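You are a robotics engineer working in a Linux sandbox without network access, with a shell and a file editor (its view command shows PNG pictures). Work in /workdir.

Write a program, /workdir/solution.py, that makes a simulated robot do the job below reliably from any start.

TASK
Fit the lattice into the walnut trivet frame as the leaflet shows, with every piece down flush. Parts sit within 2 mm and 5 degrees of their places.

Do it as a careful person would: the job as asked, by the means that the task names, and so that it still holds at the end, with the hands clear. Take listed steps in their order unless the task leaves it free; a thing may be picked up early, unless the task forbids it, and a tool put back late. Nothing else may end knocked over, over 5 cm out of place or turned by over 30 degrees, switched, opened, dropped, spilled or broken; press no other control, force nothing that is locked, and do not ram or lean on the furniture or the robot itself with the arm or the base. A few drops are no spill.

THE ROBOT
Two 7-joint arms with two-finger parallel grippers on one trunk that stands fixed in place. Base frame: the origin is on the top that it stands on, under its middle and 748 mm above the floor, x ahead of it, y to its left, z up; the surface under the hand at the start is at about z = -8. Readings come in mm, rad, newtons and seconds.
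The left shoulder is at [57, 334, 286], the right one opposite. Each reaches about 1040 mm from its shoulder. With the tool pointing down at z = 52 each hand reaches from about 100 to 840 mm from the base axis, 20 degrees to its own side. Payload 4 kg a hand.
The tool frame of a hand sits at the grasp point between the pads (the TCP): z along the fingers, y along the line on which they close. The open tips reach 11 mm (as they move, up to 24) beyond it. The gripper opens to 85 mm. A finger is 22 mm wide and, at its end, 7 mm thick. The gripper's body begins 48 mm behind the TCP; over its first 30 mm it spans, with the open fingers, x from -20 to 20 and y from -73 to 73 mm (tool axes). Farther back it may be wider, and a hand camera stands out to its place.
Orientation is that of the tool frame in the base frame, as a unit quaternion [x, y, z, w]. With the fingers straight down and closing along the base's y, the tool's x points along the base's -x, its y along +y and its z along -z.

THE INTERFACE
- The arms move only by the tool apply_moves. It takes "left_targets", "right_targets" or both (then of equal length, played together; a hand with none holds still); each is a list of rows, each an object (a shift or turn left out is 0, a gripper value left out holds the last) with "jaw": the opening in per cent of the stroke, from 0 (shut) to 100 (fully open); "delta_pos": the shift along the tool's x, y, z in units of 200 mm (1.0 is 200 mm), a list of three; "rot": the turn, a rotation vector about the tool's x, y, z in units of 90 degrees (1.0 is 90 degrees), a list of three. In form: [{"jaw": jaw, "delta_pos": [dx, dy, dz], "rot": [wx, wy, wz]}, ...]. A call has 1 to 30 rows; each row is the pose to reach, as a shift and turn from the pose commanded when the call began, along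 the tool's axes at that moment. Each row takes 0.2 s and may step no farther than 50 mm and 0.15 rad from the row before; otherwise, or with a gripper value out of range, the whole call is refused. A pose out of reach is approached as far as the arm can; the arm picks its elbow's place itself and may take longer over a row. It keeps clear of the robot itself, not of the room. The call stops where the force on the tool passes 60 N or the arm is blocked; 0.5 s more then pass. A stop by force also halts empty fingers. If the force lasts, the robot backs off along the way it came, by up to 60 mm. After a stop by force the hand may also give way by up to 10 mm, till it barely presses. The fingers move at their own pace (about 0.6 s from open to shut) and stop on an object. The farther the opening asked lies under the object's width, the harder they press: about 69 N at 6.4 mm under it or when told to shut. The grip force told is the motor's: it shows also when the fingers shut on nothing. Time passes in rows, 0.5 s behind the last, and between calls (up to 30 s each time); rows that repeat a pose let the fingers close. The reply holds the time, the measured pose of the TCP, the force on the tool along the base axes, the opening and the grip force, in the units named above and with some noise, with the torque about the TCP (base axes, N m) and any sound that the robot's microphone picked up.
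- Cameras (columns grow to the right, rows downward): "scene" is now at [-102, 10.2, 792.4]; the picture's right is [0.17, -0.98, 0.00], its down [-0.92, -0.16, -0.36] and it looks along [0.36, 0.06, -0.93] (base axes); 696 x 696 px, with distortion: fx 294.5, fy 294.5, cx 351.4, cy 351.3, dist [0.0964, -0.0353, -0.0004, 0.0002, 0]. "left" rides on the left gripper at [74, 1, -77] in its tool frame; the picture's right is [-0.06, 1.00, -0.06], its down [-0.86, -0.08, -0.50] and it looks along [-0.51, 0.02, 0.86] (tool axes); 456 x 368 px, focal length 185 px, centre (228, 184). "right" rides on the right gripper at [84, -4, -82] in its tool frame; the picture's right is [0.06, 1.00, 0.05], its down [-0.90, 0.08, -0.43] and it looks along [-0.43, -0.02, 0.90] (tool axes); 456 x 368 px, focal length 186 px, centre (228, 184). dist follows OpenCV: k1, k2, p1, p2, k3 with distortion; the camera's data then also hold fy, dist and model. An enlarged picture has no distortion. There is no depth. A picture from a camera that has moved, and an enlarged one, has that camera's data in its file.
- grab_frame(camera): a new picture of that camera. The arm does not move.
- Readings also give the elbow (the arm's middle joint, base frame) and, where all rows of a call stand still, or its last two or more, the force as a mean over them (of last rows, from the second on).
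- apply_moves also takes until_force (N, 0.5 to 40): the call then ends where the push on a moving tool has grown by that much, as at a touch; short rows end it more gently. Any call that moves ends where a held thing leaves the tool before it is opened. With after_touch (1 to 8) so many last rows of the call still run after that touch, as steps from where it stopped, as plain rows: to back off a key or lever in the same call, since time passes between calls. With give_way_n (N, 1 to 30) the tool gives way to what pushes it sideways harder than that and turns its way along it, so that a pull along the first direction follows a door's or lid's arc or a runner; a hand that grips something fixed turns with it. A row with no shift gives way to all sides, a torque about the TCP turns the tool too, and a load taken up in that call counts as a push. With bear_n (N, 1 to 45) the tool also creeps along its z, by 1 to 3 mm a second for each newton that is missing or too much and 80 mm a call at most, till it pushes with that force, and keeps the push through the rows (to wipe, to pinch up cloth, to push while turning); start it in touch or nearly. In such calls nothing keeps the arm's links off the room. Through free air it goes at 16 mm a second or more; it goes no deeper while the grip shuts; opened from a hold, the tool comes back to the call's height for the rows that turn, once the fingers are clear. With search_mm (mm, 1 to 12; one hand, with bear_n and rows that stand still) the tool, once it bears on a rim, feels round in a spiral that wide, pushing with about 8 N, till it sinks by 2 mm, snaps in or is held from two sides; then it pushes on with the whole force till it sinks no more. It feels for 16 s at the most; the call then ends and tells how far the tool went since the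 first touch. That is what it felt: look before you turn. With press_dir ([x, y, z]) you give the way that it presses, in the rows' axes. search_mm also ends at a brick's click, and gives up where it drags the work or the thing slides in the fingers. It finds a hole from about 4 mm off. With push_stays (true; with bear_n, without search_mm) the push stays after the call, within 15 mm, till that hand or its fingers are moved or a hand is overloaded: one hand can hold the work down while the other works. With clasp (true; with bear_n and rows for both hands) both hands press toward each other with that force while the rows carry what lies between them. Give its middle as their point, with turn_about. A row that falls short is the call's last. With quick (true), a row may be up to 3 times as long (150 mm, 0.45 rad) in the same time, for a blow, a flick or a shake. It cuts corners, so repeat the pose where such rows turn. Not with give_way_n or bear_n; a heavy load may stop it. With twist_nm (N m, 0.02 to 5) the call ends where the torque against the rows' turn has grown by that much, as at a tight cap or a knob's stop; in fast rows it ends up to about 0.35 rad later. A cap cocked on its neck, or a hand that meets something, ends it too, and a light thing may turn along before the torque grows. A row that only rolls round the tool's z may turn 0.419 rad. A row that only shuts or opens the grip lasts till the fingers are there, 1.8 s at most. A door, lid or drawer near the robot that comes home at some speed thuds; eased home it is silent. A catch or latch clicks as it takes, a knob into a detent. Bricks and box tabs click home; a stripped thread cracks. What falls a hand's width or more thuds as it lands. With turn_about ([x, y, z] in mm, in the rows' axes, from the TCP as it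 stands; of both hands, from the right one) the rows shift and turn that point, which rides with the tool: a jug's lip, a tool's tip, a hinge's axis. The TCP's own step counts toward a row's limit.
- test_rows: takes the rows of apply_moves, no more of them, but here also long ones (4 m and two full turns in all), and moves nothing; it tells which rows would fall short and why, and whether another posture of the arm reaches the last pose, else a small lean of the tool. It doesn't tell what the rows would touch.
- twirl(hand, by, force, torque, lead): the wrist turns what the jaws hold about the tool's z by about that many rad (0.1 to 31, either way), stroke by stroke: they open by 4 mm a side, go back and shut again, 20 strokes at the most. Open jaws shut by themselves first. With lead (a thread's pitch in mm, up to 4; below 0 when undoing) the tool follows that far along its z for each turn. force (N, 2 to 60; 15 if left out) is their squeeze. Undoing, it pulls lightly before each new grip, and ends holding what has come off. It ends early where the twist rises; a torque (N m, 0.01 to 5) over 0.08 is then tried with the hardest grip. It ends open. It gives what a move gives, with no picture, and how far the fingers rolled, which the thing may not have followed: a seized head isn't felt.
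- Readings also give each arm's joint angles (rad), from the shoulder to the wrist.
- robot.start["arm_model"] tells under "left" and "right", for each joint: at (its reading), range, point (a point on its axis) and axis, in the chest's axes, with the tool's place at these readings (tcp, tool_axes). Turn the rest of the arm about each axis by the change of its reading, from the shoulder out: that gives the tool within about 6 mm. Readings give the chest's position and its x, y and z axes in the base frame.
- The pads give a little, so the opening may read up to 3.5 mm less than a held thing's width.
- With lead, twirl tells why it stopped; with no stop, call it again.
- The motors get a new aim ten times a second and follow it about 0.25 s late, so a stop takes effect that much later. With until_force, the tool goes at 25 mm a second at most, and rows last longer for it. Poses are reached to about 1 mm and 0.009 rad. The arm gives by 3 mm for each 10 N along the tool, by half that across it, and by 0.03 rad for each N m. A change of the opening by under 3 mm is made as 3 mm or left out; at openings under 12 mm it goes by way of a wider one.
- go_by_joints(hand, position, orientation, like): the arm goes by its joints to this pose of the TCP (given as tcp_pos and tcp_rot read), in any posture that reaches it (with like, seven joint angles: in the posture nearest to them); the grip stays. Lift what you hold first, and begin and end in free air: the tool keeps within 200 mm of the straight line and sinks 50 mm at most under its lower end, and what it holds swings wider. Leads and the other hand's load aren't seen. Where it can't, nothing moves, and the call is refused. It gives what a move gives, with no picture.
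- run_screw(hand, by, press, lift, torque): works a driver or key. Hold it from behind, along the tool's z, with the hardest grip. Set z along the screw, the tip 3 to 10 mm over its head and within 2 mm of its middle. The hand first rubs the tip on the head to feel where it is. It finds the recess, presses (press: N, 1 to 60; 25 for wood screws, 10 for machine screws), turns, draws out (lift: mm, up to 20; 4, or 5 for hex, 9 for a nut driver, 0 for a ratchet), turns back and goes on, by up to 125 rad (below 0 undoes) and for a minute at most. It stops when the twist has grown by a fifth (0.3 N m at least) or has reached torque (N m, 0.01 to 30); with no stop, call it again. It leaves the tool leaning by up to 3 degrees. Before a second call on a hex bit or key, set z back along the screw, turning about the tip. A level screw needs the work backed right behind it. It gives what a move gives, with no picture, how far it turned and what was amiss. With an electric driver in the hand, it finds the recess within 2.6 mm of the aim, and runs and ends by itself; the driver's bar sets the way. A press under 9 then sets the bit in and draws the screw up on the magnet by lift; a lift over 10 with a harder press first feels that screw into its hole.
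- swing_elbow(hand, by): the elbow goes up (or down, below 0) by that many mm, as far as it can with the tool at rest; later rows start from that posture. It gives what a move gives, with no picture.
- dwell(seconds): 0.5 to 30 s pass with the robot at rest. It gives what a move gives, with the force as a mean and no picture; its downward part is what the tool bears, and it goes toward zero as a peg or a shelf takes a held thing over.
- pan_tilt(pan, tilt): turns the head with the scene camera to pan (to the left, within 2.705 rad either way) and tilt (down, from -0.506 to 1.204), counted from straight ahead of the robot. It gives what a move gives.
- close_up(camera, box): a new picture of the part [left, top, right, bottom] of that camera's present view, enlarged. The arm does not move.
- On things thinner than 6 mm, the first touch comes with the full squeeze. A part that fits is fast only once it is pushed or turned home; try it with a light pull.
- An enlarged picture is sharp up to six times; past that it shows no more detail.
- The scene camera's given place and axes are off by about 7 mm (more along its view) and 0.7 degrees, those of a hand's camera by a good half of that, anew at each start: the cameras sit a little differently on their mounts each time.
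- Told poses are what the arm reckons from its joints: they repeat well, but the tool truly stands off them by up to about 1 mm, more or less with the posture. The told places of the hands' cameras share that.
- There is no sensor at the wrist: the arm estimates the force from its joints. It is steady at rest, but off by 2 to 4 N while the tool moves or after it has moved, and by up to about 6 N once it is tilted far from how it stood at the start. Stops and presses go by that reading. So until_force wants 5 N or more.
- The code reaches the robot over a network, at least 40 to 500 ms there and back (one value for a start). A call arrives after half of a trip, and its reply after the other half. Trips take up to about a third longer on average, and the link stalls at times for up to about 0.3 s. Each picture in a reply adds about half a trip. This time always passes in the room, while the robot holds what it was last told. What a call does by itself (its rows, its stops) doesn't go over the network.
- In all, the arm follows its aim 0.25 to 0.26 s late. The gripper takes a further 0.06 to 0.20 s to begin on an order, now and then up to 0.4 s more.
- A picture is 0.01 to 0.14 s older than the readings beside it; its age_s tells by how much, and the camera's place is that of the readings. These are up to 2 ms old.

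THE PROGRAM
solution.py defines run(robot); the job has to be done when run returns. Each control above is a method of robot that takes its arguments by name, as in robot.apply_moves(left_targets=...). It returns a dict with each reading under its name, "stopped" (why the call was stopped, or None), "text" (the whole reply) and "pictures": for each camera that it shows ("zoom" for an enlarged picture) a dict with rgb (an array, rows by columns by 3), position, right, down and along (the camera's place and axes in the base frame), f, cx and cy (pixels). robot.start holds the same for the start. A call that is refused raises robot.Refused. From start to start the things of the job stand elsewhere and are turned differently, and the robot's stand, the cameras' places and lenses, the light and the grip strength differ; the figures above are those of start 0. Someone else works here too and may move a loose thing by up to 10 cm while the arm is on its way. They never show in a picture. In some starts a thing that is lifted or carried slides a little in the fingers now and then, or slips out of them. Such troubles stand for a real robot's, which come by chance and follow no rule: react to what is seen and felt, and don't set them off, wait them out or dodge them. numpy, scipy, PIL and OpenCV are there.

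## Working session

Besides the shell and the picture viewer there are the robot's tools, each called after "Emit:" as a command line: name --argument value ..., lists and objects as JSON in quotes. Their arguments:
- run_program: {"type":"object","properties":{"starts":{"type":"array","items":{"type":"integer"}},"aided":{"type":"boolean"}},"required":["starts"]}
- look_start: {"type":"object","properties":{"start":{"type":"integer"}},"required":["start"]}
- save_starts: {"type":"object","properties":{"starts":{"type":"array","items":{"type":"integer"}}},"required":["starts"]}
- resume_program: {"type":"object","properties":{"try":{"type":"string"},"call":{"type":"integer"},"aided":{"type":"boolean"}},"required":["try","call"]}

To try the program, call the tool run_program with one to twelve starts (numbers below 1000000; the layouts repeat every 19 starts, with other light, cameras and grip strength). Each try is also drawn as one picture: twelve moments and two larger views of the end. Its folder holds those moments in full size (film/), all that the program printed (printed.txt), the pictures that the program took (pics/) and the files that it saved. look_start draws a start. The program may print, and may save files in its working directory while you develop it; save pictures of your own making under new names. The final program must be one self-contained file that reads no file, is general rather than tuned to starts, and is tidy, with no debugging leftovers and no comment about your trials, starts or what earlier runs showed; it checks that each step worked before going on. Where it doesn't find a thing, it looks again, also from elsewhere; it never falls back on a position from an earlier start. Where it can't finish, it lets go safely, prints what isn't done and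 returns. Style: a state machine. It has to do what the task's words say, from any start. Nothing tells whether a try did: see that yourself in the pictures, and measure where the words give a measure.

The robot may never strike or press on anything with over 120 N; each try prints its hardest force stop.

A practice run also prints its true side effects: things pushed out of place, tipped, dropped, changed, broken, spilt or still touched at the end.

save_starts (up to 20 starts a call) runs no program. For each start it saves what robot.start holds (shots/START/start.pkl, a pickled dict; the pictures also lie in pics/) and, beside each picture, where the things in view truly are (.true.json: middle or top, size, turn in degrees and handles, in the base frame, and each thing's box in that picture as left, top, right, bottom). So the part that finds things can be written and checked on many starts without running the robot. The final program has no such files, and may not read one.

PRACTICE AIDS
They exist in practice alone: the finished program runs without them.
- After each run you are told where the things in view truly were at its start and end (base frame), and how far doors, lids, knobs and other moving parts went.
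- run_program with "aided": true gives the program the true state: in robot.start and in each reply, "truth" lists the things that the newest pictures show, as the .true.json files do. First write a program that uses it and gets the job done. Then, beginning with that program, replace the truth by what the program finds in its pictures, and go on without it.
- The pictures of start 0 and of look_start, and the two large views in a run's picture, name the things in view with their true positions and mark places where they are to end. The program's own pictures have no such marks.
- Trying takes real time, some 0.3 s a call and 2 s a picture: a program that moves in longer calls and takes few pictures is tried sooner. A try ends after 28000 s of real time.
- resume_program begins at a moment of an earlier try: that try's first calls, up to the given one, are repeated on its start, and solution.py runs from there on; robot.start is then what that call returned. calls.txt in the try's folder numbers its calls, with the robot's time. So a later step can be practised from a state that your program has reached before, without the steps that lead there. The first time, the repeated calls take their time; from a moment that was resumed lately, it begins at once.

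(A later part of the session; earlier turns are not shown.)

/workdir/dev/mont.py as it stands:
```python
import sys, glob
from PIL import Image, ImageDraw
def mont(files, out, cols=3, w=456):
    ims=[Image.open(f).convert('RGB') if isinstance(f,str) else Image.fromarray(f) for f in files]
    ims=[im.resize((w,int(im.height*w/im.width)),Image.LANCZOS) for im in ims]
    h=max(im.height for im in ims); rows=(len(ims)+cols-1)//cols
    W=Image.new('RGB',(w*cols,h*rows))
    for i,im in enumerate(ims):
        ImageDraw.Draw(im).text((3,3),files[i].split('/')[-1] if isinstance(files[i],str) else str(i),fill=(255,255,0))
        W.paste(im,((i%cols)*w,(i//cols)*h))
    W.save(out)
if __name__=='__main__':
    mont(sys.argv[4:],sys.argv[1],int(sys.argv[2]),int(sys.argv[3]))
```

Emit:
run_program --starts '[70026,70027,70028,70029,70030,70031,70032,70033]' --aided false

```text
start 70026: the program ran to its end; ended at 780 s after 687 calls; force stops 0; side effects: none; picture: runs/045_start70026/film.png
truly, at the start (base frame, mm): long lattice strip middle [243.0, 368.0, 14.0], turned -34.0 degrees; long lattice strip middle [364.0, 322.0, 17.0], turned 97.0 degrees; long lattice strip middle [417.0, 328.0, 17.0], turned 97.0 degrees; long lattice strip middle [470.0, 334.0, 17.0], turned 97.0 degrees; cherry corner brace middle [286.0, -433.0, 8.0], turned 107.0 degrees; cherry corner brace middle [296.0, -298.0, 17.0], turned 24.0 degrees; cherry corner brace middle [314.0, -155.0, 19.0], turned -93.0 degrees; cherry corner brace middle [574.0, -294.0, 8.0], turned -119.0 degrees; red notched brace middle [561.0, -216.0, 8.0], turned 28.0 degrees; red notched brace middle [425.0, -320.0, 17.0], turned -75.0 degrees; trivet leaflet middle [651.0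, 47.0, 122.0], turned -81.0 degrees; strip holder middle [391.0, 325.0, 6.0], turned -83.0 degrees; brace holder middle [354.0, -282.0, 6.0], turned -75.0 degrees; walnut trivet frame middle [347.0, 7.0, 23.0], turned -84.0 degrees
truly, at the end (base frame, mm): 
The far lower strip is in.
The near lower strip is in.
The left upper strip is in.
The right upper strip is in.
The lower red brace is in.
The upper red brace is in.
The far left corner brace is in.
The far right corner brace is in.
The near left corner brace is in.
The near right corner brace is in.
Done: every piece is in and down flush.

start 70027: the program ran to its end; ended at 815 s after 629 calls; force stops 0; side effects: none; picture: runs/045_start70027/film.png
truly, at the start (base frame, mm): long lattice strip middle [125.0, 252.0, 1.0], turned -4.0 degrees; long lattice strip middle [330.0, 318.0, 10.0], turned 97.0 degrees; long lattice strip middle [379.0, 324.0, 10.0], turned 97.0 degrees; long lattice strip middle [428.0, 330.0, 10.0], turned 97.0 degrees; cherry corner brace middle [84.0, 15.0, 1.0], turned 90.0 degrees; cherry corner brace middle [451.0, -159.0, 1.0], turned -49.0 degrees; cherry corner brace middle [175.0, -179.0, 1.0], turned -164.0 degrees; cherry corner brace middle [202.0, -276.0, 1.0], turned -88.0 degrees; red notched brace middle [300.0, -105.0, 1.0], turned -170.0 degrees; red notched brace middle [389.0, -285.0, 10.0], turned 95.0 degrees; trivet leaflet middle [615.0, 5.0, 123.0], turned -93.0 degrees; walnut trivet frame middle [308.0, 53.0, 16.0], turned -89.0 degrees; strip holder middle [355.0, 321.0, 0.0], turned -83.0 degrees; brace holder middle [330.0, -239.0, 0.0], turned -85.0 degrees
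truly, at the end (base frame, mm): long lattice strip middle [277.0, 53.0, 18.0], turned 91.0 degrees; long lattice strip middle [338.0, 54.0, 18.0], turned 91.0 degrees; long lattice strip middle [307.0, 84.0, 18.0], turned -179.0 degrees; long lattice strip middle [308.0, 23.0, 18.0], turned -179.0 degrees; cherry corner brace middle [248.0, -9.0, 18.0], turned 136.0 degrees; cherry corner brace middle [367.0, 116.0, 18.0], turned -44.0 degrees; cherry corner brace middle [245.0, 112.0, 18.0], turned -134.0 degrees; cherry corner brace middle [370.0, -6.0, 18.0], turned -134.0 degrees; red notched brace middle [308.0, 53.0, 18.0], turned 136.0 degrees; red notched brace middle [308.0, 54.0, 18.0], turned 46.0 degrees; strip holder middle [353.0, 321.0, 0.0], turned -83.0 degrees
The far lower strip is in.
The near lower strip is in.
The left upper strip is in.
The right upper strip is in.
The lower red brace is in.
The upper red brace is in.
The far left corner brace is in.
The far right corner brace is in.
The near left corner brace is in.
The near right corner brace is in.
Done: every piece is in and down flush.

start 70028: the program ran to its end; ended at 748 s after 664 calls; force stops 0; side effects: none; picture: runs/045_start70028/film.png
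truly, at the start (base frame, mm): long lattice strip middle [758.0, 154.0, 1.0], turned -106.0 degrees; long lattice strip middle [686.0, -41.0, 2.0], turned 96.0 degrees; long lattice strip middle [845.0, -38.0, 10.0], turned 19.0 degrees; long lattice strip middle [861.0, -83.0, 10.0], turned 19.0 degrees; cherry corner brace middle [364.0, 188.0, 1.0], turned 107.0 degrees; cherry corner brace middle [286.0, 203.0, 1.0], turned 33.0 degrees; cherry corner brace middle [201.0, -231.0, 1.0], turned -54.0 degrees; cherry corner brace middle [385.0, -116.0, 1.0], turned -63.0 degrees; red notched brace middle [79.0, -32.0, 1.0], turned -93.0 degrees; red notched brace middle [191.0, -48.0, 10.0], turned 10.0 degrees; trivet leaflet middle [572.0, -275.0, 134.0], turned -179.0 degrees; walnut trivet frame middle [522.0, 7.0, 15.0], turned -176.0 degrees; brace holder middle [232.0, 13.0, 0.0], turned -170.0 degrees
truly, at the end (base frame, mm): long lattice strip middle [525.0, -23.0, 18.0], turned -176.0 degrees; long lattice strip middle [521.0, 36.0, 18.0], turned 4.0 degrees; long lattice strip middle [552.0, 9.0, 18.0], turned 94.0 degrees; long lattice strip middle [493.0, 5.0, 18.0], turned 94.0 degrees; cherry corner brace middle [467.0, -58.0, 18.0], turned 139.0 degrees; cherry corner brace middle [586.0, -49.0, 18.0], turned 49.0 degrees; cherry corner brace middle [578.0, 70.0, 18.0], turned -41.0 degrees; cherry corner brace middle [458.0, 62.0, 18.0], turned -130.0 degrees; red notched brace middle [523.0, 7.0, 18.0], turned 139.0 degrees; red notched brace middle [523.0, 7.0, 18.0], turned 49.0 degrees; trivet leaflet middle [572.0, -275.0, 134.0], turned -179.0 degrees
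The far lower strip is in.
The near lower strip is in.
The left upper strip is in.
The right upper strip is in.
The lower red brace is in.
The upper red brace is in.
The far left corner brace is in.
The far right corner brace is in.
The near left corner brace is in.
The near right corner brace is in.
Done: every piece is in and down flush.

start 70029: the program ran to its end; ended at 703 s after 659 calls; force stops 0; side effects: none; picture: runs/045_start70029/film.png
truly, at the start (base frame, mm): long lattice strip middle [217.0, 458.0, 16.0], turned 6.0 degrees; long lattice strip middle [227.0, 342.0, 17.0], turned 151.0 degrees; long lattice strip middle [374.0, 426.0, 17.0], turned 87.0 degrees; long lattice strip middle [429.0, 423.0, 17.0], turned 87.0 degrees; cherry corner brace middle [227.0, 117.0, 31.0], turned 74.0 degrees; cherry corner brace middle [442.0, -91.0, 8.0], turned 108.0 degrees; cherry corner brace middle [176.0, 43.0, 8.0], turned -103.0 degrees; cherry corner brace middle [125.0, -168.0, 1.0], turned -37.0 degrees; red notched brace middle [297.0, -292.0, 14.0], turned -95.0 degrees; red notched brace middle [375.0, -204.0, 17.0], turned 93.0 degrees; walnut trivet frame middle [354.0, 136.0, 23.0], turned -95.0 degrees; trivet leaflet middle [645.0, 123.0, 134.0], turned -92.0 degrees; brace holder middle [312.0, -152.0, 6.0], turned -87.0 degrees; strip holder middle [347.0, 428.0, 6.0], turned -93.0 degrees
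truly, at the end (base frame, mm): long lattice strip middle [321.0, 139.0, 26.0], turned -95.0 degrees; long lattice strip middle [387.0, 133.0, 26.0], turned 85.0 degrees; long lattice strip middle [351.0, 103.0, 26.0], turned -5.0 degrees; long lattice strip middle [357.0, 169.0, 26.0], turned -5.0 degrees; cherry corner brace middle [293.0, 208.0, 26.0], turned -140.0 degrees; cherry corner brace middle [426.0, 197.0, 26.0], turned 130.0 degrees; cherry corner brace middle [415.0, 63.0, 26.0], turned -140.0 degrees; cherry corner brace middle [282.0, 75.0, 26.0], turned 130.0 degrees; red notched brace middle [354.0, 136.0, 26.0], turned -50.0 degrees; red notched brace middle [354.0, 136.0, 26.0], turned 40.0 degrees; strip holder middle [347.0, 428.0, 6.0], turned -93.0 degrees
The far lower strip is in.
The near lower strip is in.
The left upper strip is in.
The right upper strip is in.
The lower red brace is in.
The upper red brace is in.
The far left corner brace is in.
The far right corner brace is in.
The near left corner brace is in.
The near right corner brace is in.
Done: every piece is in and down flush.

start 70030: the program ran to its end; ended at 707 s after 662 calls; force stops 0; side effects: none; picture: runs/045_start70030/film.png
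truly, at the start (base frame, mm): long lattice strip middle [260.0, -285.0, 14.0], turned 95.0 degrees; long lattice strip middle [311.0, -280.0, 14.0], turned 95.0 degrees; long lattice strip middle [362.0, -276.0, 14.0], turned 95.0 degrees; long lattice strip middle [414.0, -271.0, 14.0], turned 95.0 degrees; cherry corner brace middle [121.0, -199.0, 4.0], turned -25.0 degrees; cherry corner brace middle [263.0, -391.0, 14.0], turned 161.0 degrees; cherry corner brace middle [200.0, -115.0, -2.0], turned 69.0 degrees; cherry corner brace middle [569.0, -291.0, 4.0], turned 77.0 degrees; red notched brace middle [400.0, 384.0, 14.0], turned -16.0 degrees; red notched brace middle [421.0, 239.0, 14.0], turned 108.0 degrees; trivet leaflet middle [631.0, 11.0, 132.0], turned -88.0 degrees; walnut trivet frame middle [359.0, -5.0, 19.0], turned -90.0 degrees; strip holder middle [337.0, -278.0, 3.0], turned -85.0 degrees; brace holder middle [350.0, 272.0, 3.0], turned -72.0 degrees
truly, at the end (base frame, mm): 
The far lower strip is in.
The near lower strip is in.
The left upper strip is in.
The right upper strip is in.
The lower red brace is in.
The upper red brace is in.
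The far left corner brace is in.
The far right corner brace is in.
The near left corner brace is in.
The near right corner brace is in.
Done: every piece is in and down flush.

start 70031: the program ran to its end; ended at 597 s after 655 calls; force stops 0; side effects: none; picture: runs/045_start70031/film.png
truly, at the start (base frame, mm): long lattice strip middle [112.0, 250.0, 15.0], turned -168.0 degrees; long lattice strip middle [555.0, 352.0, 9.0], turned -87.0 degrees; long lattice strip middle [275.0, 322.0, 18.0], turned 110.0 degrees; long lattice strip middle [324.0, 340.0, 18.0], turned 110.0 degrees; cherry corner brace middle [489.0, -133.0, 9.0], turned 157.0 degrees; cherry corner brace middle [300.0, -342.0, 9.0], turned -82.0 degrees; cherry corner brace middle [257.0, -108.0, 21.0], turned 79.0 degrees; cherry corner brace middle [449.0, -327.0, 18.0], turned 95.0 degrees; red notched brace middle [399.0, -437.0, 9.0], turned 35.0 degrees; red notched brace middle [346.0, -264.0, 18.0], turned 6.0 degrees; brace holder middle [386.0, -264.0, 7.0], turned -85.0 degrees; walnut trivet frame middle [375.0, 20.0, 24.0], turned -84.0 degrees; trivet leaflet middle [648.0, 5.0, 136.0], turned -83.0 degrees; strip holder middle [251.0, 313.0, 7.0], turned -70.0 degrees
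truly, at the end (base frame, mm): long lattice strip middle [343.0, 15.0, 26.0], turned 96.0 degrees; long lattice strip middle [408.0, 22.0, 26.0], turned -84.0 degrees; long lattice strip middle [372.0, 51.0, 26.0], turned 6.0 degrees; long lattice strip middle [379.0, -13.0, 26.0], turned -174.0 degrees; cherry corner brace middle [433.0, 91.0, 26.0], turned -39.0 degrees; cherry corner brace middle [317.0, -52.0, 26.0], turned -39.0 degrees; cherry corner brace middle [446.0, -38.0, 26.0], turned 51.0 degrees; cherry corner brace middle [304.0, 77.0, 26.0], turned 51.0 degrees; red notched brace middle [376.0, 19.0, 26.0], turned 141.0 degrees; red notched brace middle [376.0, 19.0, 26.0], turned 51.0 degrees; strip holder middle [250.0, 313.0, 7.0], turned -70.0 degrees
The far lower strip is in.
The near lower strip is in.
The left upper strip is in.
The right upper strip is in.
The lower red brace is in.
The upper red brace is in.
The far left corner brace is in.
The far right corner brace is in.
The near left corner brace is in.
The near right corner brace is in.
Done: every piece is in and down flush.

start 70032: the program ran to its end; ended at 758 s after 659 calls; force stops 0; side effects: none; picture: runs/045_start70032/film.png
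truly, at the start (base frame, mm): long lattice strip middle [272.0, -200.0, 13.0], turned -29.0 degrees; long lattice strip middle [233.0, -106.0, 15.0], turned -178.0 degrees; long lattice strip middle [231.0, -57.0, 15.0], turned -178.0 degrees; long lattice strip middle [229.0, -8.0, 15.0], turned -178.0 degrees; cherry corner brace middle [635.0, 171.0, 0.0], turned 89.0 degrees; cherry corner brace middle [636.0, 30.0, 6.0], turned -93.0 degrees; cherry corner brace middle [630.0, -154.0, 6.0], turned -175.0 degrees; cherry corner brace middle [667.0, 213.0, 6.0], turned -109.0 degrees; red notched brace middle [748.0, 197.0, 6.0], turned 98.0 degrees; red notched brace middle [825.0, 105.0, 15.0], turned -170.0 degrees; trivet leaflet middle [463.0, 366.0, 127.0], turned 0.0 degrees; walnut trivet frame middle [494.0, 66.0, 21.0], turned 4.0 degrees; strip holder middle [232.0, -82.0, 5.0], turned 2.0 degrees; brace holder middle [784.0, 43.0, 5.0], turned 10.0 degrees
truly, at the end (base frame, mm): long lattice strip middle [496.0, 37.0, 23.0], turned 4.0 degrees; long lattice strip middle [491.0, 97.0, 23.0], turned -176.0 degrees; long lattice strip middle [464.0, 65.0, 23.0], turned -86.0 degrees; long lattice strip middle [524.0, 69.0, 23.0], turned -86.0 degrees; cherry corner brace middle [559.0, 11.0, 23.0], turned 50.0 degrees; cherry corner brace middle [438.0, 2.0, 23.0], turned -40.0 degrees; cherry corner brace middle [550.0, 132.0, 23.0], turned 139.0 degrees; cherry corner brace middle [429.0, 122.0, 23.0], turned -131.0 degrees; red notched brace middle [494.0, 67.0, 23.0], turned 50.0 degrees; red notched brace middle [494.0, 67.0, 23.0], turned 139.0 degrees; trivet leaflet middle [463.0, 366.0, 127.0], turned 0.0 degrees
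The far lower strip is in.
The near lower strip is in.
The left upper strip is in.
The right upper strip is in.
The lower red brace is in.
The upper red brace is in.
The far left corner brace is in.
The far right corner brace is in.
The near left corner brace is in.
The near right corner brace is in.
Done: every piece is in and down flush.

start 70033: the program ran to its end; ended at 832 s after 812 calls; force stops 0; side effects: none; picture: runs/045_start70033/film.png
truly, at the start (base frame, mm): long lattice strip middle [115.0, 109.0, 1.0], turned 24.0 degrees; long lattice strip middle [319.0, 335.0, 9.0], turned 84.0 degrees; long lattice strip middle [361.0, 260.0, 9.0], turned 85.0 degrees; long lattice strip middle [411.0, 256.0, 9.0], turned 85.0 degrees; cherry corner brace middle [123.0, -225.0, 1.0], turned 106.0 degrees; cherry corner brace middle [339.0, -435.0, 1.0], turned -26.0 degrees; cherry corner brace middle [230.0, -404.0, -6.0], turned -85.0 degrees; cherry corner brace middle [428.0, -200.0, -6.0], turned -49.0 degrees; red notched brace middle [349.0, -139.0, -6.0], turned -5.0 degrees; red notched brace middle [373.0, -322.0, 9.0], turned 91.0 degrees; walnut trivet frame middle [334.0, 5.0, 15.0], turned -89.0 degrees; trivet leaflet middle [601.0, -85.0, 121.0], turned -78.0 degrees; brace holder middle [318.0, -271.0, -1.0], turned -89.0 degrees; strip holder middle [337.0, 263.0, -1.0], turned -95.0 degrees
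truly, at the end (base frame, mm): long lattice strip middle [365.0, 5.0, 17.0], turned -89.0 degrees; long lattice strip middle [303.0, 4.0, 17.0], turned 91.0 degrees; long lattice strip middle [334.0, 36.0, 17.0], turned -179.0 degrees; long lattice strip middle [335.0, -26.0, 17.0], turned 1.0 degrees; cherry corner brace middle [395.0, 67.0, 17.0], turned -44.0 degrees; cherry corner brace middle [397.0, -56.0, 17.0], turned 46.0 degrees; cherry corner brace middle [273.0, -57.0, 17.0], turned 136.0 degrees; cherry corner brace middle [271.0, 65.0, 17.0], turned 46.0 degrees; red notched brace middle [335.0, 5.0, 17.0], turned -134.0 degrees; red notched brace middle [335.0, 5.0, 17.0], turned 136.0 degrees
The far lower strip is in.
The near lower strip is in.
The left upper strip is in.
The right upper strip is in.
The lower red brace is in.
The upper red brace is in.
The far left corner brace is in.
The far right corner brace is in.
The near left corner brace is in.
The near right corner brace is in.
Done: every piece is in and down flush.
```

Emit:
run_program --starts '[70034,70035,70036,70037,70038,70039,70040,70041,70042,70043,70044,70045]' --aided false

```text
start 70034: the program ran to its end; ended at 872 s after 652 calls; force stops 0; side effects: none; picture: runs/046_start70034/film.png
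truly, at the start (base frame, mm): long lattice strip middle [498.0, 164.0, 1.0], turned 94.0 degrees; long lattice strip middle [448.0, 364.0, 1.0], turned 110.0 degrees; long lattice strip middle [276.0, 293.0, 10.0], turned 99.0 degrees; long lattice strip middle [326.0, 301.0, 10.0], turned 99.0 degrees; cherry corner brace middle [212.0, -36.0, 1.0], turned 137.0 degrees; cherry corner brace middle [421.0, -142.0, 1.0], turned -3.0 degrees; cherry corner brace middle [231.0, -223.0, 1.0], turned -54.0 degrees; cherry corner brace middle [537.0, -317.0, 1.0], turned -175.0 degrees; red notched brace middle [237.0, -139.0, 10.0], turned -178.0 degrees; red notched brace middle [452.0, -323.0, 10.0], turned 102.0 degrees; brace holder middle [388.0, -284.0, 0.0], turned -78.0 degrees; trivet leaflet middle [642.0, 6.0, 119.0], turned -81.0 degrees; walnut trivet frame middle [369.0, -5.0, 16.0], turned -83.0 degrees; strip holder middle [251.0, 289.0, 0.0], turned -81.0 degrees
truly, at the end (base frame, mm): 
The far lower strip is in.
The near lower strip is in.
The left upper strip is in.
The right upper strip is in.
The lower red brace is in.
The upper red brace is in.
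The far left corner brace is in.
The far right corner brace is in.
The near left corner brace is in.
The near right corner brace is in.
Done: every piece is in and down flush.

start 70035: the program ran to its end; ended at 575 s after 668 calls; force stops 0; side effects: none; picture: runs/046_start70035/film.png
truly, at the start (base frame, mm): long lattice strip middle [182.0, 27.0, 6.0], turned -75.0 degrees; long lattice strip middle [505.0, 283.0, 6.0], turned 79.0 degrees; long lattice strip middle [339.0, 316.0, 15.0], turned 110.0 degrees; long lattice strip middle [390.0, 335.0, 15.0], turned 110.0 degrees; cherry corner brace middle [192.0, -357.0, 6.0], turned -144.0 degrees; cherry corner brace middle [451.0, -219.0, 11.0], turned -138.0 degrees; cherry corner brace middle [120.0, -126.0, 6.0], turned 116.0 degrees; cherry corner brace middle [500.0, -355.0, 6.0], turned -170.0 degrees; red notched brace middle [192.0, -127.0, 6.0], turned -89.0 degrees; red notched brace middle [395.0, -356.0, 15.0], turned 88.0 degrees; brace holder middle [338.0, -298.0, 4.0], turned -92.0 degrees; walnut trivet frame middle [358.0, -15.0, 21.0], turned -88.0 degrees; strip holder middle [314.0, 307.0, 4.0], turned -70.0 degrees; trivet leaflet middle [664.0, 21.0, 136.0], turned -87.0 degrees
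truly, at the end (base frame, mm): long lattice strip middle [324.0, -16.0, 24.0], turned -89.0 degrees; long lattice strip middle [391.0, -14.0, 24.0], turned 91.0 degrees; long lattice strip middle [358.0, -48.0, 24.0], turned 1.0 degrees; long lattice strip middle [357.0, 19.0, 24.0], turned 2.0 degrees; cherry corner brace middle [292.0, -83.0, 24.0], turned 137.0 degrees; cherry corner brace middle [426.0, -79.0, 24.0], turned -134.0 degrees; cherry corner brace middle [422.0, 54.0, 24.0], turned 136.0 degrees; cherry corner brace middle [289.0, 51.0, 24.0], turned -134.0 degrees; red notched brace middle [358.0, -15.0, 24.0], turned -44.0 degrees; red notched brace middle [358.0, -14.0, 24.0], turned 46.0 degrees
The far lower strip is in.
The near lower strip is in.
The left upper strip is in.
The right upper strip is in.
The lower red brace is in.
The upper red brace is in.
The far left corner brace is in.
The far right corner brace is in.
The near left corner brace is in.
The near right corner brace is in.
Done: every piece is in and down flush.

start 70036: the program ran to its end; ended at 699 s after 684 calls; force stops 0; side effects: none; picture: runs/046_start70036/film.png
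truly, at the start (base frame, mm): long lattice strip middle [202.0, 387.0, 5.0], turned 33.0 degrees; long lattice strip middle [57.0, 155.0, 0.0], turned -108.0 degrees; long lattice strip middle [354.0, 324.0, 8.0], turned 81.0 degrees; long lattice strip middle [401.0, 317.0, 8.0], turned 81.0 degrees; cherry corner brace middle [126.0, 211.0, 0.0], turned -100.0 degrees; cherry corner brace middle [101.0, -196.0, 0.0], turned -119.0 degrees; cherry corner brace middle [340.0, -130.0, 5.0], turned 28.0 degrees; cherry corner brace middle [116.0, -21.0, 0.0], turned -13.0 degrees; red notched brace middle [342.0, -62.0, 0.0], turned 170.0 degrees; red notched brace middle [299.0, -242.0, 8.0], turned 91.0 degrees; trivet leaflet middle [534.0, -25.0, 114.0], turned -103.0 degrees; walnut trivet frame middle [277.0, 92.0, 13.0], turned -93.0 degrees; strip holder middle [331.0, 328.0, -2.0], turned -99.0 degrees; brace holder middle [247.0, -194.0, -2.0], turned -89.0 degrees
truly, at the end (base frame, mm): 
The far lower strip is in.
The near lower strip is in.
The left upper strip is in.
The right upper strip is in.
The lower red brace is in.
The upper red brace is in.
The far left corner brace is in.
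The far right corner brace is in.
INSERT: the part slipped out of the fingers
The near left corner brace is in.
The near right corner brace is in.
Done: every piece is in and down flush.

start 70037: the program ran to its end; ended at 645 s after 679 calls; force stops 0; side effects: none; picture: runs/046_start70037/film.png
truly, at the start (base frame, mm): long lattice strip middle [471.0, 367.0, 2.0], turned 106.0 degrees; long lattice strip middle [189.0, 156.0, -4.0], turned 81.0 degrees; long lattice strip middle [344.0, 340.0, 12.0], turned 93.0 degrees; long lattice strip middle [395.0, 343.0, 12.0], turned 93.0 degrees; cherry corner brace middle [239.0, -62.0, 15.0], turned -165.0 degrees; cherry corner brace middle [492.0, -114.0, 2.0], turned -138.0 degrees; cherry corner brace middle [115.0, -170.0, 2.0], turned 86.0 degrees; cherry corner brace middle [236.0, -161.0, 2.0], turned 159.0 degrees; red notched brace middle [353.0, -128.0, 12.0], turned -165.0 degrees; red notched brace middle [436.0, -226.0, 12.0], turned 101.0 degrees; brace holder middle [371.0, -185.0, 1.0], turned -79.0 degrees; strip holder middle [318.0, 339.0, 1.0], turned -87.0 degrees; walnut trivet frame middle [354.0, 65.0, 17.0], turned -87.0 degrees; trivet leaflet middle [644.0, 86.0, 128.0], turned -89.0 degrees
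truly, at the end (base frame, mm): 
The far lower strip is in.
The near lower strip is in.
The left upper strip is in.
The right upper strip is in.
The lower red brace is in.
The upper red brace is in.
The far left corner brace is in.
The far right corner brace is in.
The near left corner brace is in.
The near right corner brace is in.
Done: every piece is in and down flush.

start 70038: the program ran to its end; ended at 818 s after 647 calls; force stops 0; side effects: none; picture: runs/046_start70038/film.png
truly, at the start (base frame, mm): long lattice strip middle [215.0, 147.0, 3.0], turned -95.0 degrees; long lattice strip middle [333.0, 167.0, 12.0], turned 91.0 degrees; long lattice strip middle [382.0, 168.0, 12.0], turned 91.0 degrees; long lattice strip middle [430.0, 169.0, 12.0], turned 91.0 degrees; cherry corner brace middle [174.0, -363.0, 3.0], turned -100.0 degrees; cherry corner brace middle [499.0, -161.0, 15.0], turned 83.0 degrees; cherry corner brace middle [396.0, -249.0, 3.0], turned 153.0 degrees; cherry corner brace middle [270.0, -419.0, 3.0], turned 107.0 degrees; red notched brace middle [203.0, -168.0, 3.0], turned 39.0 degrees; red notched brace middle [463.0, -457.0, 12.0], turned 98.0 degrees; trivet leaflet middle [653.0, 16.0, 131.0], turned -77.0 degrees; brace holder middle [404.0, -414.0, 2.0], turned -82.0 degrees; walnut trivet frame middle [374.0, -83.0, 17.0], turned -86.0 degrees; strip holder middle [358.0, 167.0, 2.0], turned -89.0 degrees
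truly, at the end (base frame, mm): 
The far lower strip is in.
The near lower strip is in.
The left upper strip is in.
The right upper strip is in.
The lower red brace is in.
The upper red brace is in.
The far left corner brace is in.
The far right corner brace is in.
The near left corner brace is in.
The near right corner brace is in.
Done: every piece is in and down flush.

start 70039: the program ran to its end; ended at 607 s after 699 calls; force stops 0; side effects: none; picture: runs/046_start70039/film.png
truly, at the start (base frame, mm): long lattice strip middle [119.0, 148.0, 4.0], turned -20.0 degrees; long lattice strip middle [543.0, 173.0, 4.0], turned 103.0 degrees; long lattice strip middle [270.0, 274.0, 14.0], turned 99.0 degrees; long lattice strip middle [321.0, 282.0, 14.0], turned 99.0 degrees; cherry corner brace middle [248.0, -355.0, 13.0], turned -162.0 degrees; cherry corner brace middle [226.0, -57.0, 4.0], turned -70.0 degrees; cherry corner brace middle [323.0, -427.0, -2.0], turned -159.0 degrees; cherry corner brace middle [171.0, -128.0, -2.0], turned 96.0 degrees; red notched brace middle [513.0, -341.0, 4.0], turned -38.0 degrees; red notched brace middle [392.0, -350.0, 14.0], turned 90.0 degrees; walnut trivet frame middle [375.0, -24.0, 19.0], turned -90.0 degrees; brace holder middle [335.0, -296.0, 3.0], turned -90.0 degrees; trivet leaflet middle [677.0, -152.0, 125.0], turned -92.0 degrees; strip holder middle [245.0, 270.0, 3.0], turned -81.0 degrees
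truly, at the end (base frame, mm): 
The far lower strip is in.
The near lower strip is in.
The left upper strip is in.
The right upper strip is in.
The lower red brace is in.
The upper red brace is in.
The far left corner brace is in.
The far right corner brace is in.
The near left corner brace is in.
The near right corner brace is in.
Done: every piece is in and down flush.

start 70040: the program ran to its end; ended at 827 s after 854 calls; force stops 0; side effects: none; picture: runs/046_start70040/film.png
truly, at the start (base frame, mm): long lattice strip middle [245.0, 378.0, 14.0], turned 169.0 degrees; long lattice strip middle [335.0, 549.0, 15.0], turned -167.0 degrees; long lattice strip middle [481.0, 410.0, 19.0], turned 62.0 degrees; long lattice strip middle [529.0, 385.0, 19.0], turned 62.0 degrees; cherry corner brace middle [218.0, 39.0, 2.0], turned 95.0 degrees; cherry corner brace middle [364.0, -300.0, 2.0], turned -173.0 degrees; cherry corner brace middle [528.0, -136.0, 2.0], turned 147.0 degrees; cherry corner brace middle [192.0, -109.0, 9.0], turned 46.0 degrees; red notched brace middle [549.0, 127.0, 2.0], turned -115.0 degrees; red notched brace middle [425.0, -181.0, 19.0], turned 86.0 degrees; strip holder middle [458.0, 423.0, 8.0], turned -118.0 degrees; walnut trivet frame middle [382.0, 131.0, 25.0], turned -94.0 degrees; brace holder middle [369.0, -122.0, 8.0], turned -94.0 degrees; trivet leaflet middle [696.0, 148.0, 132.0], turned -93.0 degrees
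truly, at the end (base frame, mm): long lattice strip middle [349.0, 132.0, 27.0], turned 87.0 degrees; long lattice strip middle [415.0, 129.0, 27.0], turned 86.0 degrees; long lattice strip middle [384.0, 164.0, 27.0], turned -4.0 degrees; long lattice strip middle [380.0, 97.0, 27.0], turned -4.0 degrees; cherry corner brace middle [311.0, 68.0, 27.0], turned 131.0 degrees; cherry corner brace middle [444.0, 60.0, 27.0], turned 41.0 degrees; cherry corner brace middle [320.0, 201.0, 27.0], turned -139.0 degrees; cherry corner brace middle [452.0, 193.0, 27.0], turned -49.0 degrees; red notched brace middle [382.0, 131.0, 27.0], turned -48.0 degrees; red notched brace middle [382.0, 131.0, 27.0], turned 41.0 degrees; strip holder middle [457.0, 423.0, 8.0], turned -119.0 degrees
The far lower strip is in.
The near lower strip is in.
The left upper strip is in.
The right upper strip is in.
The lower red brace is in.
The upper red brace is in.
The far left corner brace is in.
HAND_OVER: the part slipped out of the fingers
The far right corner brace is in.
The near left corner brace is in.
The near right corner brace is in.
Done: every piece is in and down flush.

start 70041: the program ran to its end; ended at 812 s after 787 calls; force stops 0; side effects: none; picture: runs/046_start70041/film.png
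truly, at the start (base frame, mm): long lattice strip middle [-1.0, 515.0, 3.0], turned -65.0 degrees; long lattice strip middle [401.0, 628.0, -4.0], turned 91.0 degrees; long lattice strip middle [300.0, 558.0, 12.0], turned 95.0 degrees; long lattice strip middle [352.0, 563.0, 12.0], turned 95.0 degrees; cherry corner brace middle [146.0, 43.0, 3.0], turned 128.0 degrees; cherry corner brace middle [501.0, -160.0, 3.0], turned -105.0 degrees; cherry corner brace middle [186.0, -45.0, 3.0], turned 67.0 degrees; cherry corner brace middle [63.0, -128.0, 3.0], turned 47.0 degrees; red notched brace middle [427.0, -105.0, 3.0], turned 97.0 degrees; red notched brace middle [357.0, -65.0, 12.0], turned 98.0 degrees; brace holder middle [292.0, -19.0, 1.0], turned -82.0 degrees; walnut trivet frame middle [286.0, 243.0, 18.0], turned -85.0 degrees; strip holder middle [273.0, 556.0, 1.0], turned -85.0 degrees; trivet leaflet middle [563.0, 304.0, 120.0], turned -90.0 degrees
truly, at the end (base frame, mm): 
The far lower strip is in.
The near lower strip is in.
The left upper strip is in.
The right upper strip is in.
The lower red brace is in.
The upper red brace is in.
The far left corner brace is in.
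The far right corner brace is in.
The near left corner brace is in.
INSERT: the part slipped out of the fingers
The near right corner brace is in.
Done: every piece is in and down flush.

start 70042: the program ran to its end; ended at 774 s after 746 calls; force stops 0; side effects: none; picture: runs/046_start70042/film.png
truly, at the start (base frame, mm): long lattice strip middle [199.0, 254.0, 2.0], turned 130.0 degrees; long lattice strip middle [228.0, 164.0, 2.0], turned 176.0 degrees; long lattice strip middle [342.0, -198.0, 10.0], turned 85.0 degrees; long lattice strip middle [388.0, -202.0, 10.0], turned 85.0 degrees; cherry corner brace middle [423.0, -197.0, -4.0], turned 83.0 degrees; cherry corner brace middle [293.0, -367.0, 2.0], turned 140.0 degrees; cherry corner brace middle [498.0, -97.0, -4.0], turned 98.0 degrees; cherry corner brace middle [154.0, -230.0, 2.0], turned -93.0 degrees; red notched brace middle [496.0, -198.0, 2.0], turned 161.0 degrees; red notched brace middle [343.0, 350.0, 10.0], turned -93.0 degrees; strip holder middle [318.0, -197.0, 0.0], turned -95.0 degrees; walnut trivet frame middle [369.0, 18.0, 15.0], turned -95.0 degrees; brace holder middle [392.0, 299.0, 0.0], turned 87.0 degrees; trivet leaflet middle [676.0, -27.0, 126.0], turned -95.0 degrees
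truly, at the end (base frame, mm): 
The far lower strip is in.
The near lower strip is in.
The left upper strip is in.
The right upper strip is in.
The lower red brace is in.
The upper red brace is in.
The far left corner brace is in.
The far right corner brace is in.
PICK: the fingers didn't close on the part
The near left corner brace is in.
The near right corner brace is in.
Done: every piece is in and down flush.

start 70043: the program ran to its end; ended at 749 s after 682 calls; force stops 0; side effects: none; picture: runs/046_start70043/film.png
truly, at the start (base frame, mm): long lattice strip middle [350.0, 458.0, 7.0], turned -1.0 degrees; long lattice strip middle [724.0, 575.0, 0.0], turned -98.0 degrees; long lattice strip middle [670.0, 287.0, 17.0], turned 60.0 degrees; long lattice strip middle [716.0, 259.0, 17.0], turned 60.0 degrees; cherry corner brace middle [82.0, 150.0, 7.0], turned -139.0 degrees; cherry corner brace middle [268.0, 276.0, 7.0], turned 61.0 degrees; cherry corner brace middle [167.0, 113.0, 7.0], turned 33.0 degrees; cherry corner brace middle [147.0, -152.0, 17.0], turned -141.0 degrees; red notched brace middle [312.0, -100.0, 7.0], turned 105.0 degrees; red notched brace middle [105.0, -188.0, 17.0], turned 115.0 degrees; trivet leaflet middle [528.0, -163.0, 123.0], turned -141.0 degrees; walnut trivet frame middle [385.0, 137.0, 23.0], turned -139.0 degrees; strip holder middle [646.0, 300.0, 5.0], turned -120.0 degrees; brace holder middle [152.0, -71.0, 5.0], turned -140.0 degrees
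truly, at the end (base frame, mm): long lattice strip middle [407.0, 112.0, 25.0], turned -139.0 degrees; long lattice strip middle [364.0, 162.0, 25.0], turned 41.0 degrees; long lattice strip middle [360.0, 115.0, 25.0], turned -49.0 degrees; long lattice strip middle [411.0, 159.0, 25.0], turned 131.0 degrees; cherry corner brace middle [292.0, 144.0, 25.0], turned -94.0 degrees; cherry corner brace middle [379.0, 42.0, 25.0], turned -4.0 degrees; cherry corner brace middle [392.0, 231.0, 25.0], turned -4.0 degrees; cherry corner brace middle [479.0, 130.0, 25.0], turned -94.0 degrees; red notched brace middle [386.0, 137.0, 25.0], turned 86.0 degrees; red notched brace middle [386.0, 137.0, 25.0], turned -5.0 degrees; trivet leaflet middle [528.0, -163.0, 123.0], turned -141.0 degrees
The far lower strip is in.
The near lower strip is in.
The left upper strip is in.
The right upper strip is in.
The lower red brace is in.
The upper red brace is in.
The far left corner brace is in.
The far right corner brace is in.
The near left corner brace is in.
The near right corner brace is in.
Done: every piece is in and down flush.

start 70044: the program ran to its end; ended at 683 s after 633 calls; force stops 0; side effects: none; picture: runs/046_start70044/film.png
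truly, at the start (base frame, mm): long lattice strip middle [766.0, 181.0, 0.0], turned -5.0 degrees; long lattice strip middle [690.0, -123.0, 0.0], turned -8.0 degrees; long lattice strip middle [791.0, 28.0, 9.0], turned 2.0 degrees; long lattice strip middle [793.0, -22.0, 9.0], turned 2.0 degrees; cherry corner brace middle [280.0, -112.0, 0.0], turned -105.0 degrees; cherry corner brace middle [348.0, -73.0, 0.0], turned 94.0 degrees; cherry corner brace middle [454.0, 191.0, 0.0], turned -155.0 degrees; cherry corner brace middle [124.0, -9.0, 0.0], turned -47.0 degrees; red notched brace middle [196.0, -198.0, 0.0], turned -65.0 degrees; red notched brace middle [223.0, -15.0, 9.0], turned 3.0 degrees; trivet leaflet middle [464.0, -294.0, 123.0], turned -174.0 degrees; walnut trivet frame middle [515.0, 30.0, 15.0], turned -174.0 degrees; brace holder middle [272.0, 42.0, -1.0], turned -177.0 degrees
truly, at the end (base frame, mm): long lattice strip middle [520.0, -1.0, 17.0], turned 6.0 degrees; long lattice strip middle [513.0, 60.0, 17.0], turned 7.0 degrees; long lattice strip middle [486.0, 26.0, 17.0], turned -84.0 degrees; long lattice strip middle [547.0, 33.0, 17.0], turned 97.0 degrees; cherry corner brace middle [570.0, 98.0, 17.0], turned -38.0 degrees; cherry corner brace middle [585.0, -25.0, 17.0], turned 51.0 degrees; cherry corner brace middle [461.0, -39.0, 17.0], turned -39.0 degrees; cherry corner brace middle [448.0, 84.0, 17.0], turned 51.0 degrees; red notched brace middle [517.0, 30.0, 17.0], turned 51.0 degrees; red notched brace middle [517.0, 30.0, 17.0], turned -39.0 degrees; trivet leaflet middle [464.0, -294.0, 123.0], turned -174.0 degrees
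The far lower strip is in.
The near lower strip is in.
The left upper strip is in.
The right upper strip is in.
The lower red brace is in.
The upper red brace is in.
The far left corner brace is in.
The far right corner brace is in.
The near left corner brace is in.
The near right corner brace is in.
Done: every piece is in and down flush.

start 70045: the program ran to its end; ended at 750 s after 753 calls; force stops 0; side effects: none; picture: runs/046_start70045/film.png
truly, at the start (base frame, mm): long lattice strip middle [243.0, 368.0, 14.0], turned -34.0 degrees; long lattice strip middle [365.0, 322.0, 17.0], turned 97.0 degrees; long lattice strip middle [417.0, 328.0, 17.0], turned 97.0 degrees; long lattice strip middle [470.0, 334.0, 17.0], turned 97.0 degrees; cherry corner brace middle [286.0, -433.0, 8.0], turned 107.0 degrees; cherry corner brace middle [296.0, -298.0, 17.0], turned 24.0 degrees; cherry corner brace middle [312.0, -154.0, 19.0], turned -110.0 degrees; cherry corner brace middle [574.0, -294.0, 8.0], turned -119.0 degrees; red notched brace middle [561.0, -216.0, 8.0], turned 27.0 degrees; red notched brace middle [425.0, -321.0, 17.0], turned -75.0 degrees; trivet leaflet middle [651.0, 47.0, 122.0], turned -81.0 degrees; walnut trivet frame middle [347.0, 7.0, 23.0], turned -84.0 degrees; brace holder middle [354.0, -282.0, 6.0], turned -75.0 degrees; strip holder middle [391.0, 325.0, 6.0], turned -83.0 degrees
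truly, at the end (base frame, mm): 
The far lower strip is in.
The near lower strip is in.
The left upper strip is in.
The right upper strip is in.
The lower red brace is in.
The upper red brace is in.
The far left corner brace is in.
The far right corner brace is in.
INSERT: the part slipped out of the fingers
The near left corner brace is in.
The near right corner brace is in.
Done: every piece is in and down flush.
```

```bash
cd /workdir && md5sum solution.py keep/final_v4.py && wc -l solution.py && python3 /tmp/lastshots.py 045 /tmp/e45.png; python3 /tmp/lastshots.py 046 /tmp/e46.png; ls -la /tmp/e45.png /tmp/e46.png; cat /tmp/lastshots.py
```

```text
9feb8aafdd5da0faf1c095cfe806cddb  solution.py
9feb8aafdd5da0faf1c095cfe806cddb  keep/final_v4.py
2090 solution.py
-rw-r--r-- 1 agent agent 2167162 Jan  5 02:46 /tmp/e45.png
-rw-r--r-- 1 agent agent 3001370 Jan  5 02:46 /tmp/e46.png
import sys,glob,json,os
sys.path.insert(0,'dev')
from mont import mont
from PIL import Image, ImageDraw
import numpy as np
ims=[]
for d in sorted(glob.glob(f'runs/{sys.argv[1]}_*')):
    im=Image.open(d+'/film.png').convert('RGB')
    fs=sorted(glob.glob(d+'/film/*.png'))
    last=Image.open(fs[-1]).convert('RGB')
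    a=im.crop((640,600,1280,1000))
    ImageDraw.Draw(a).text((3,20),d.split('start')[1],fill=(255,255,0))
    ims.append(np.array(a))
mont(ims,sys.argv[2],3,640)
```

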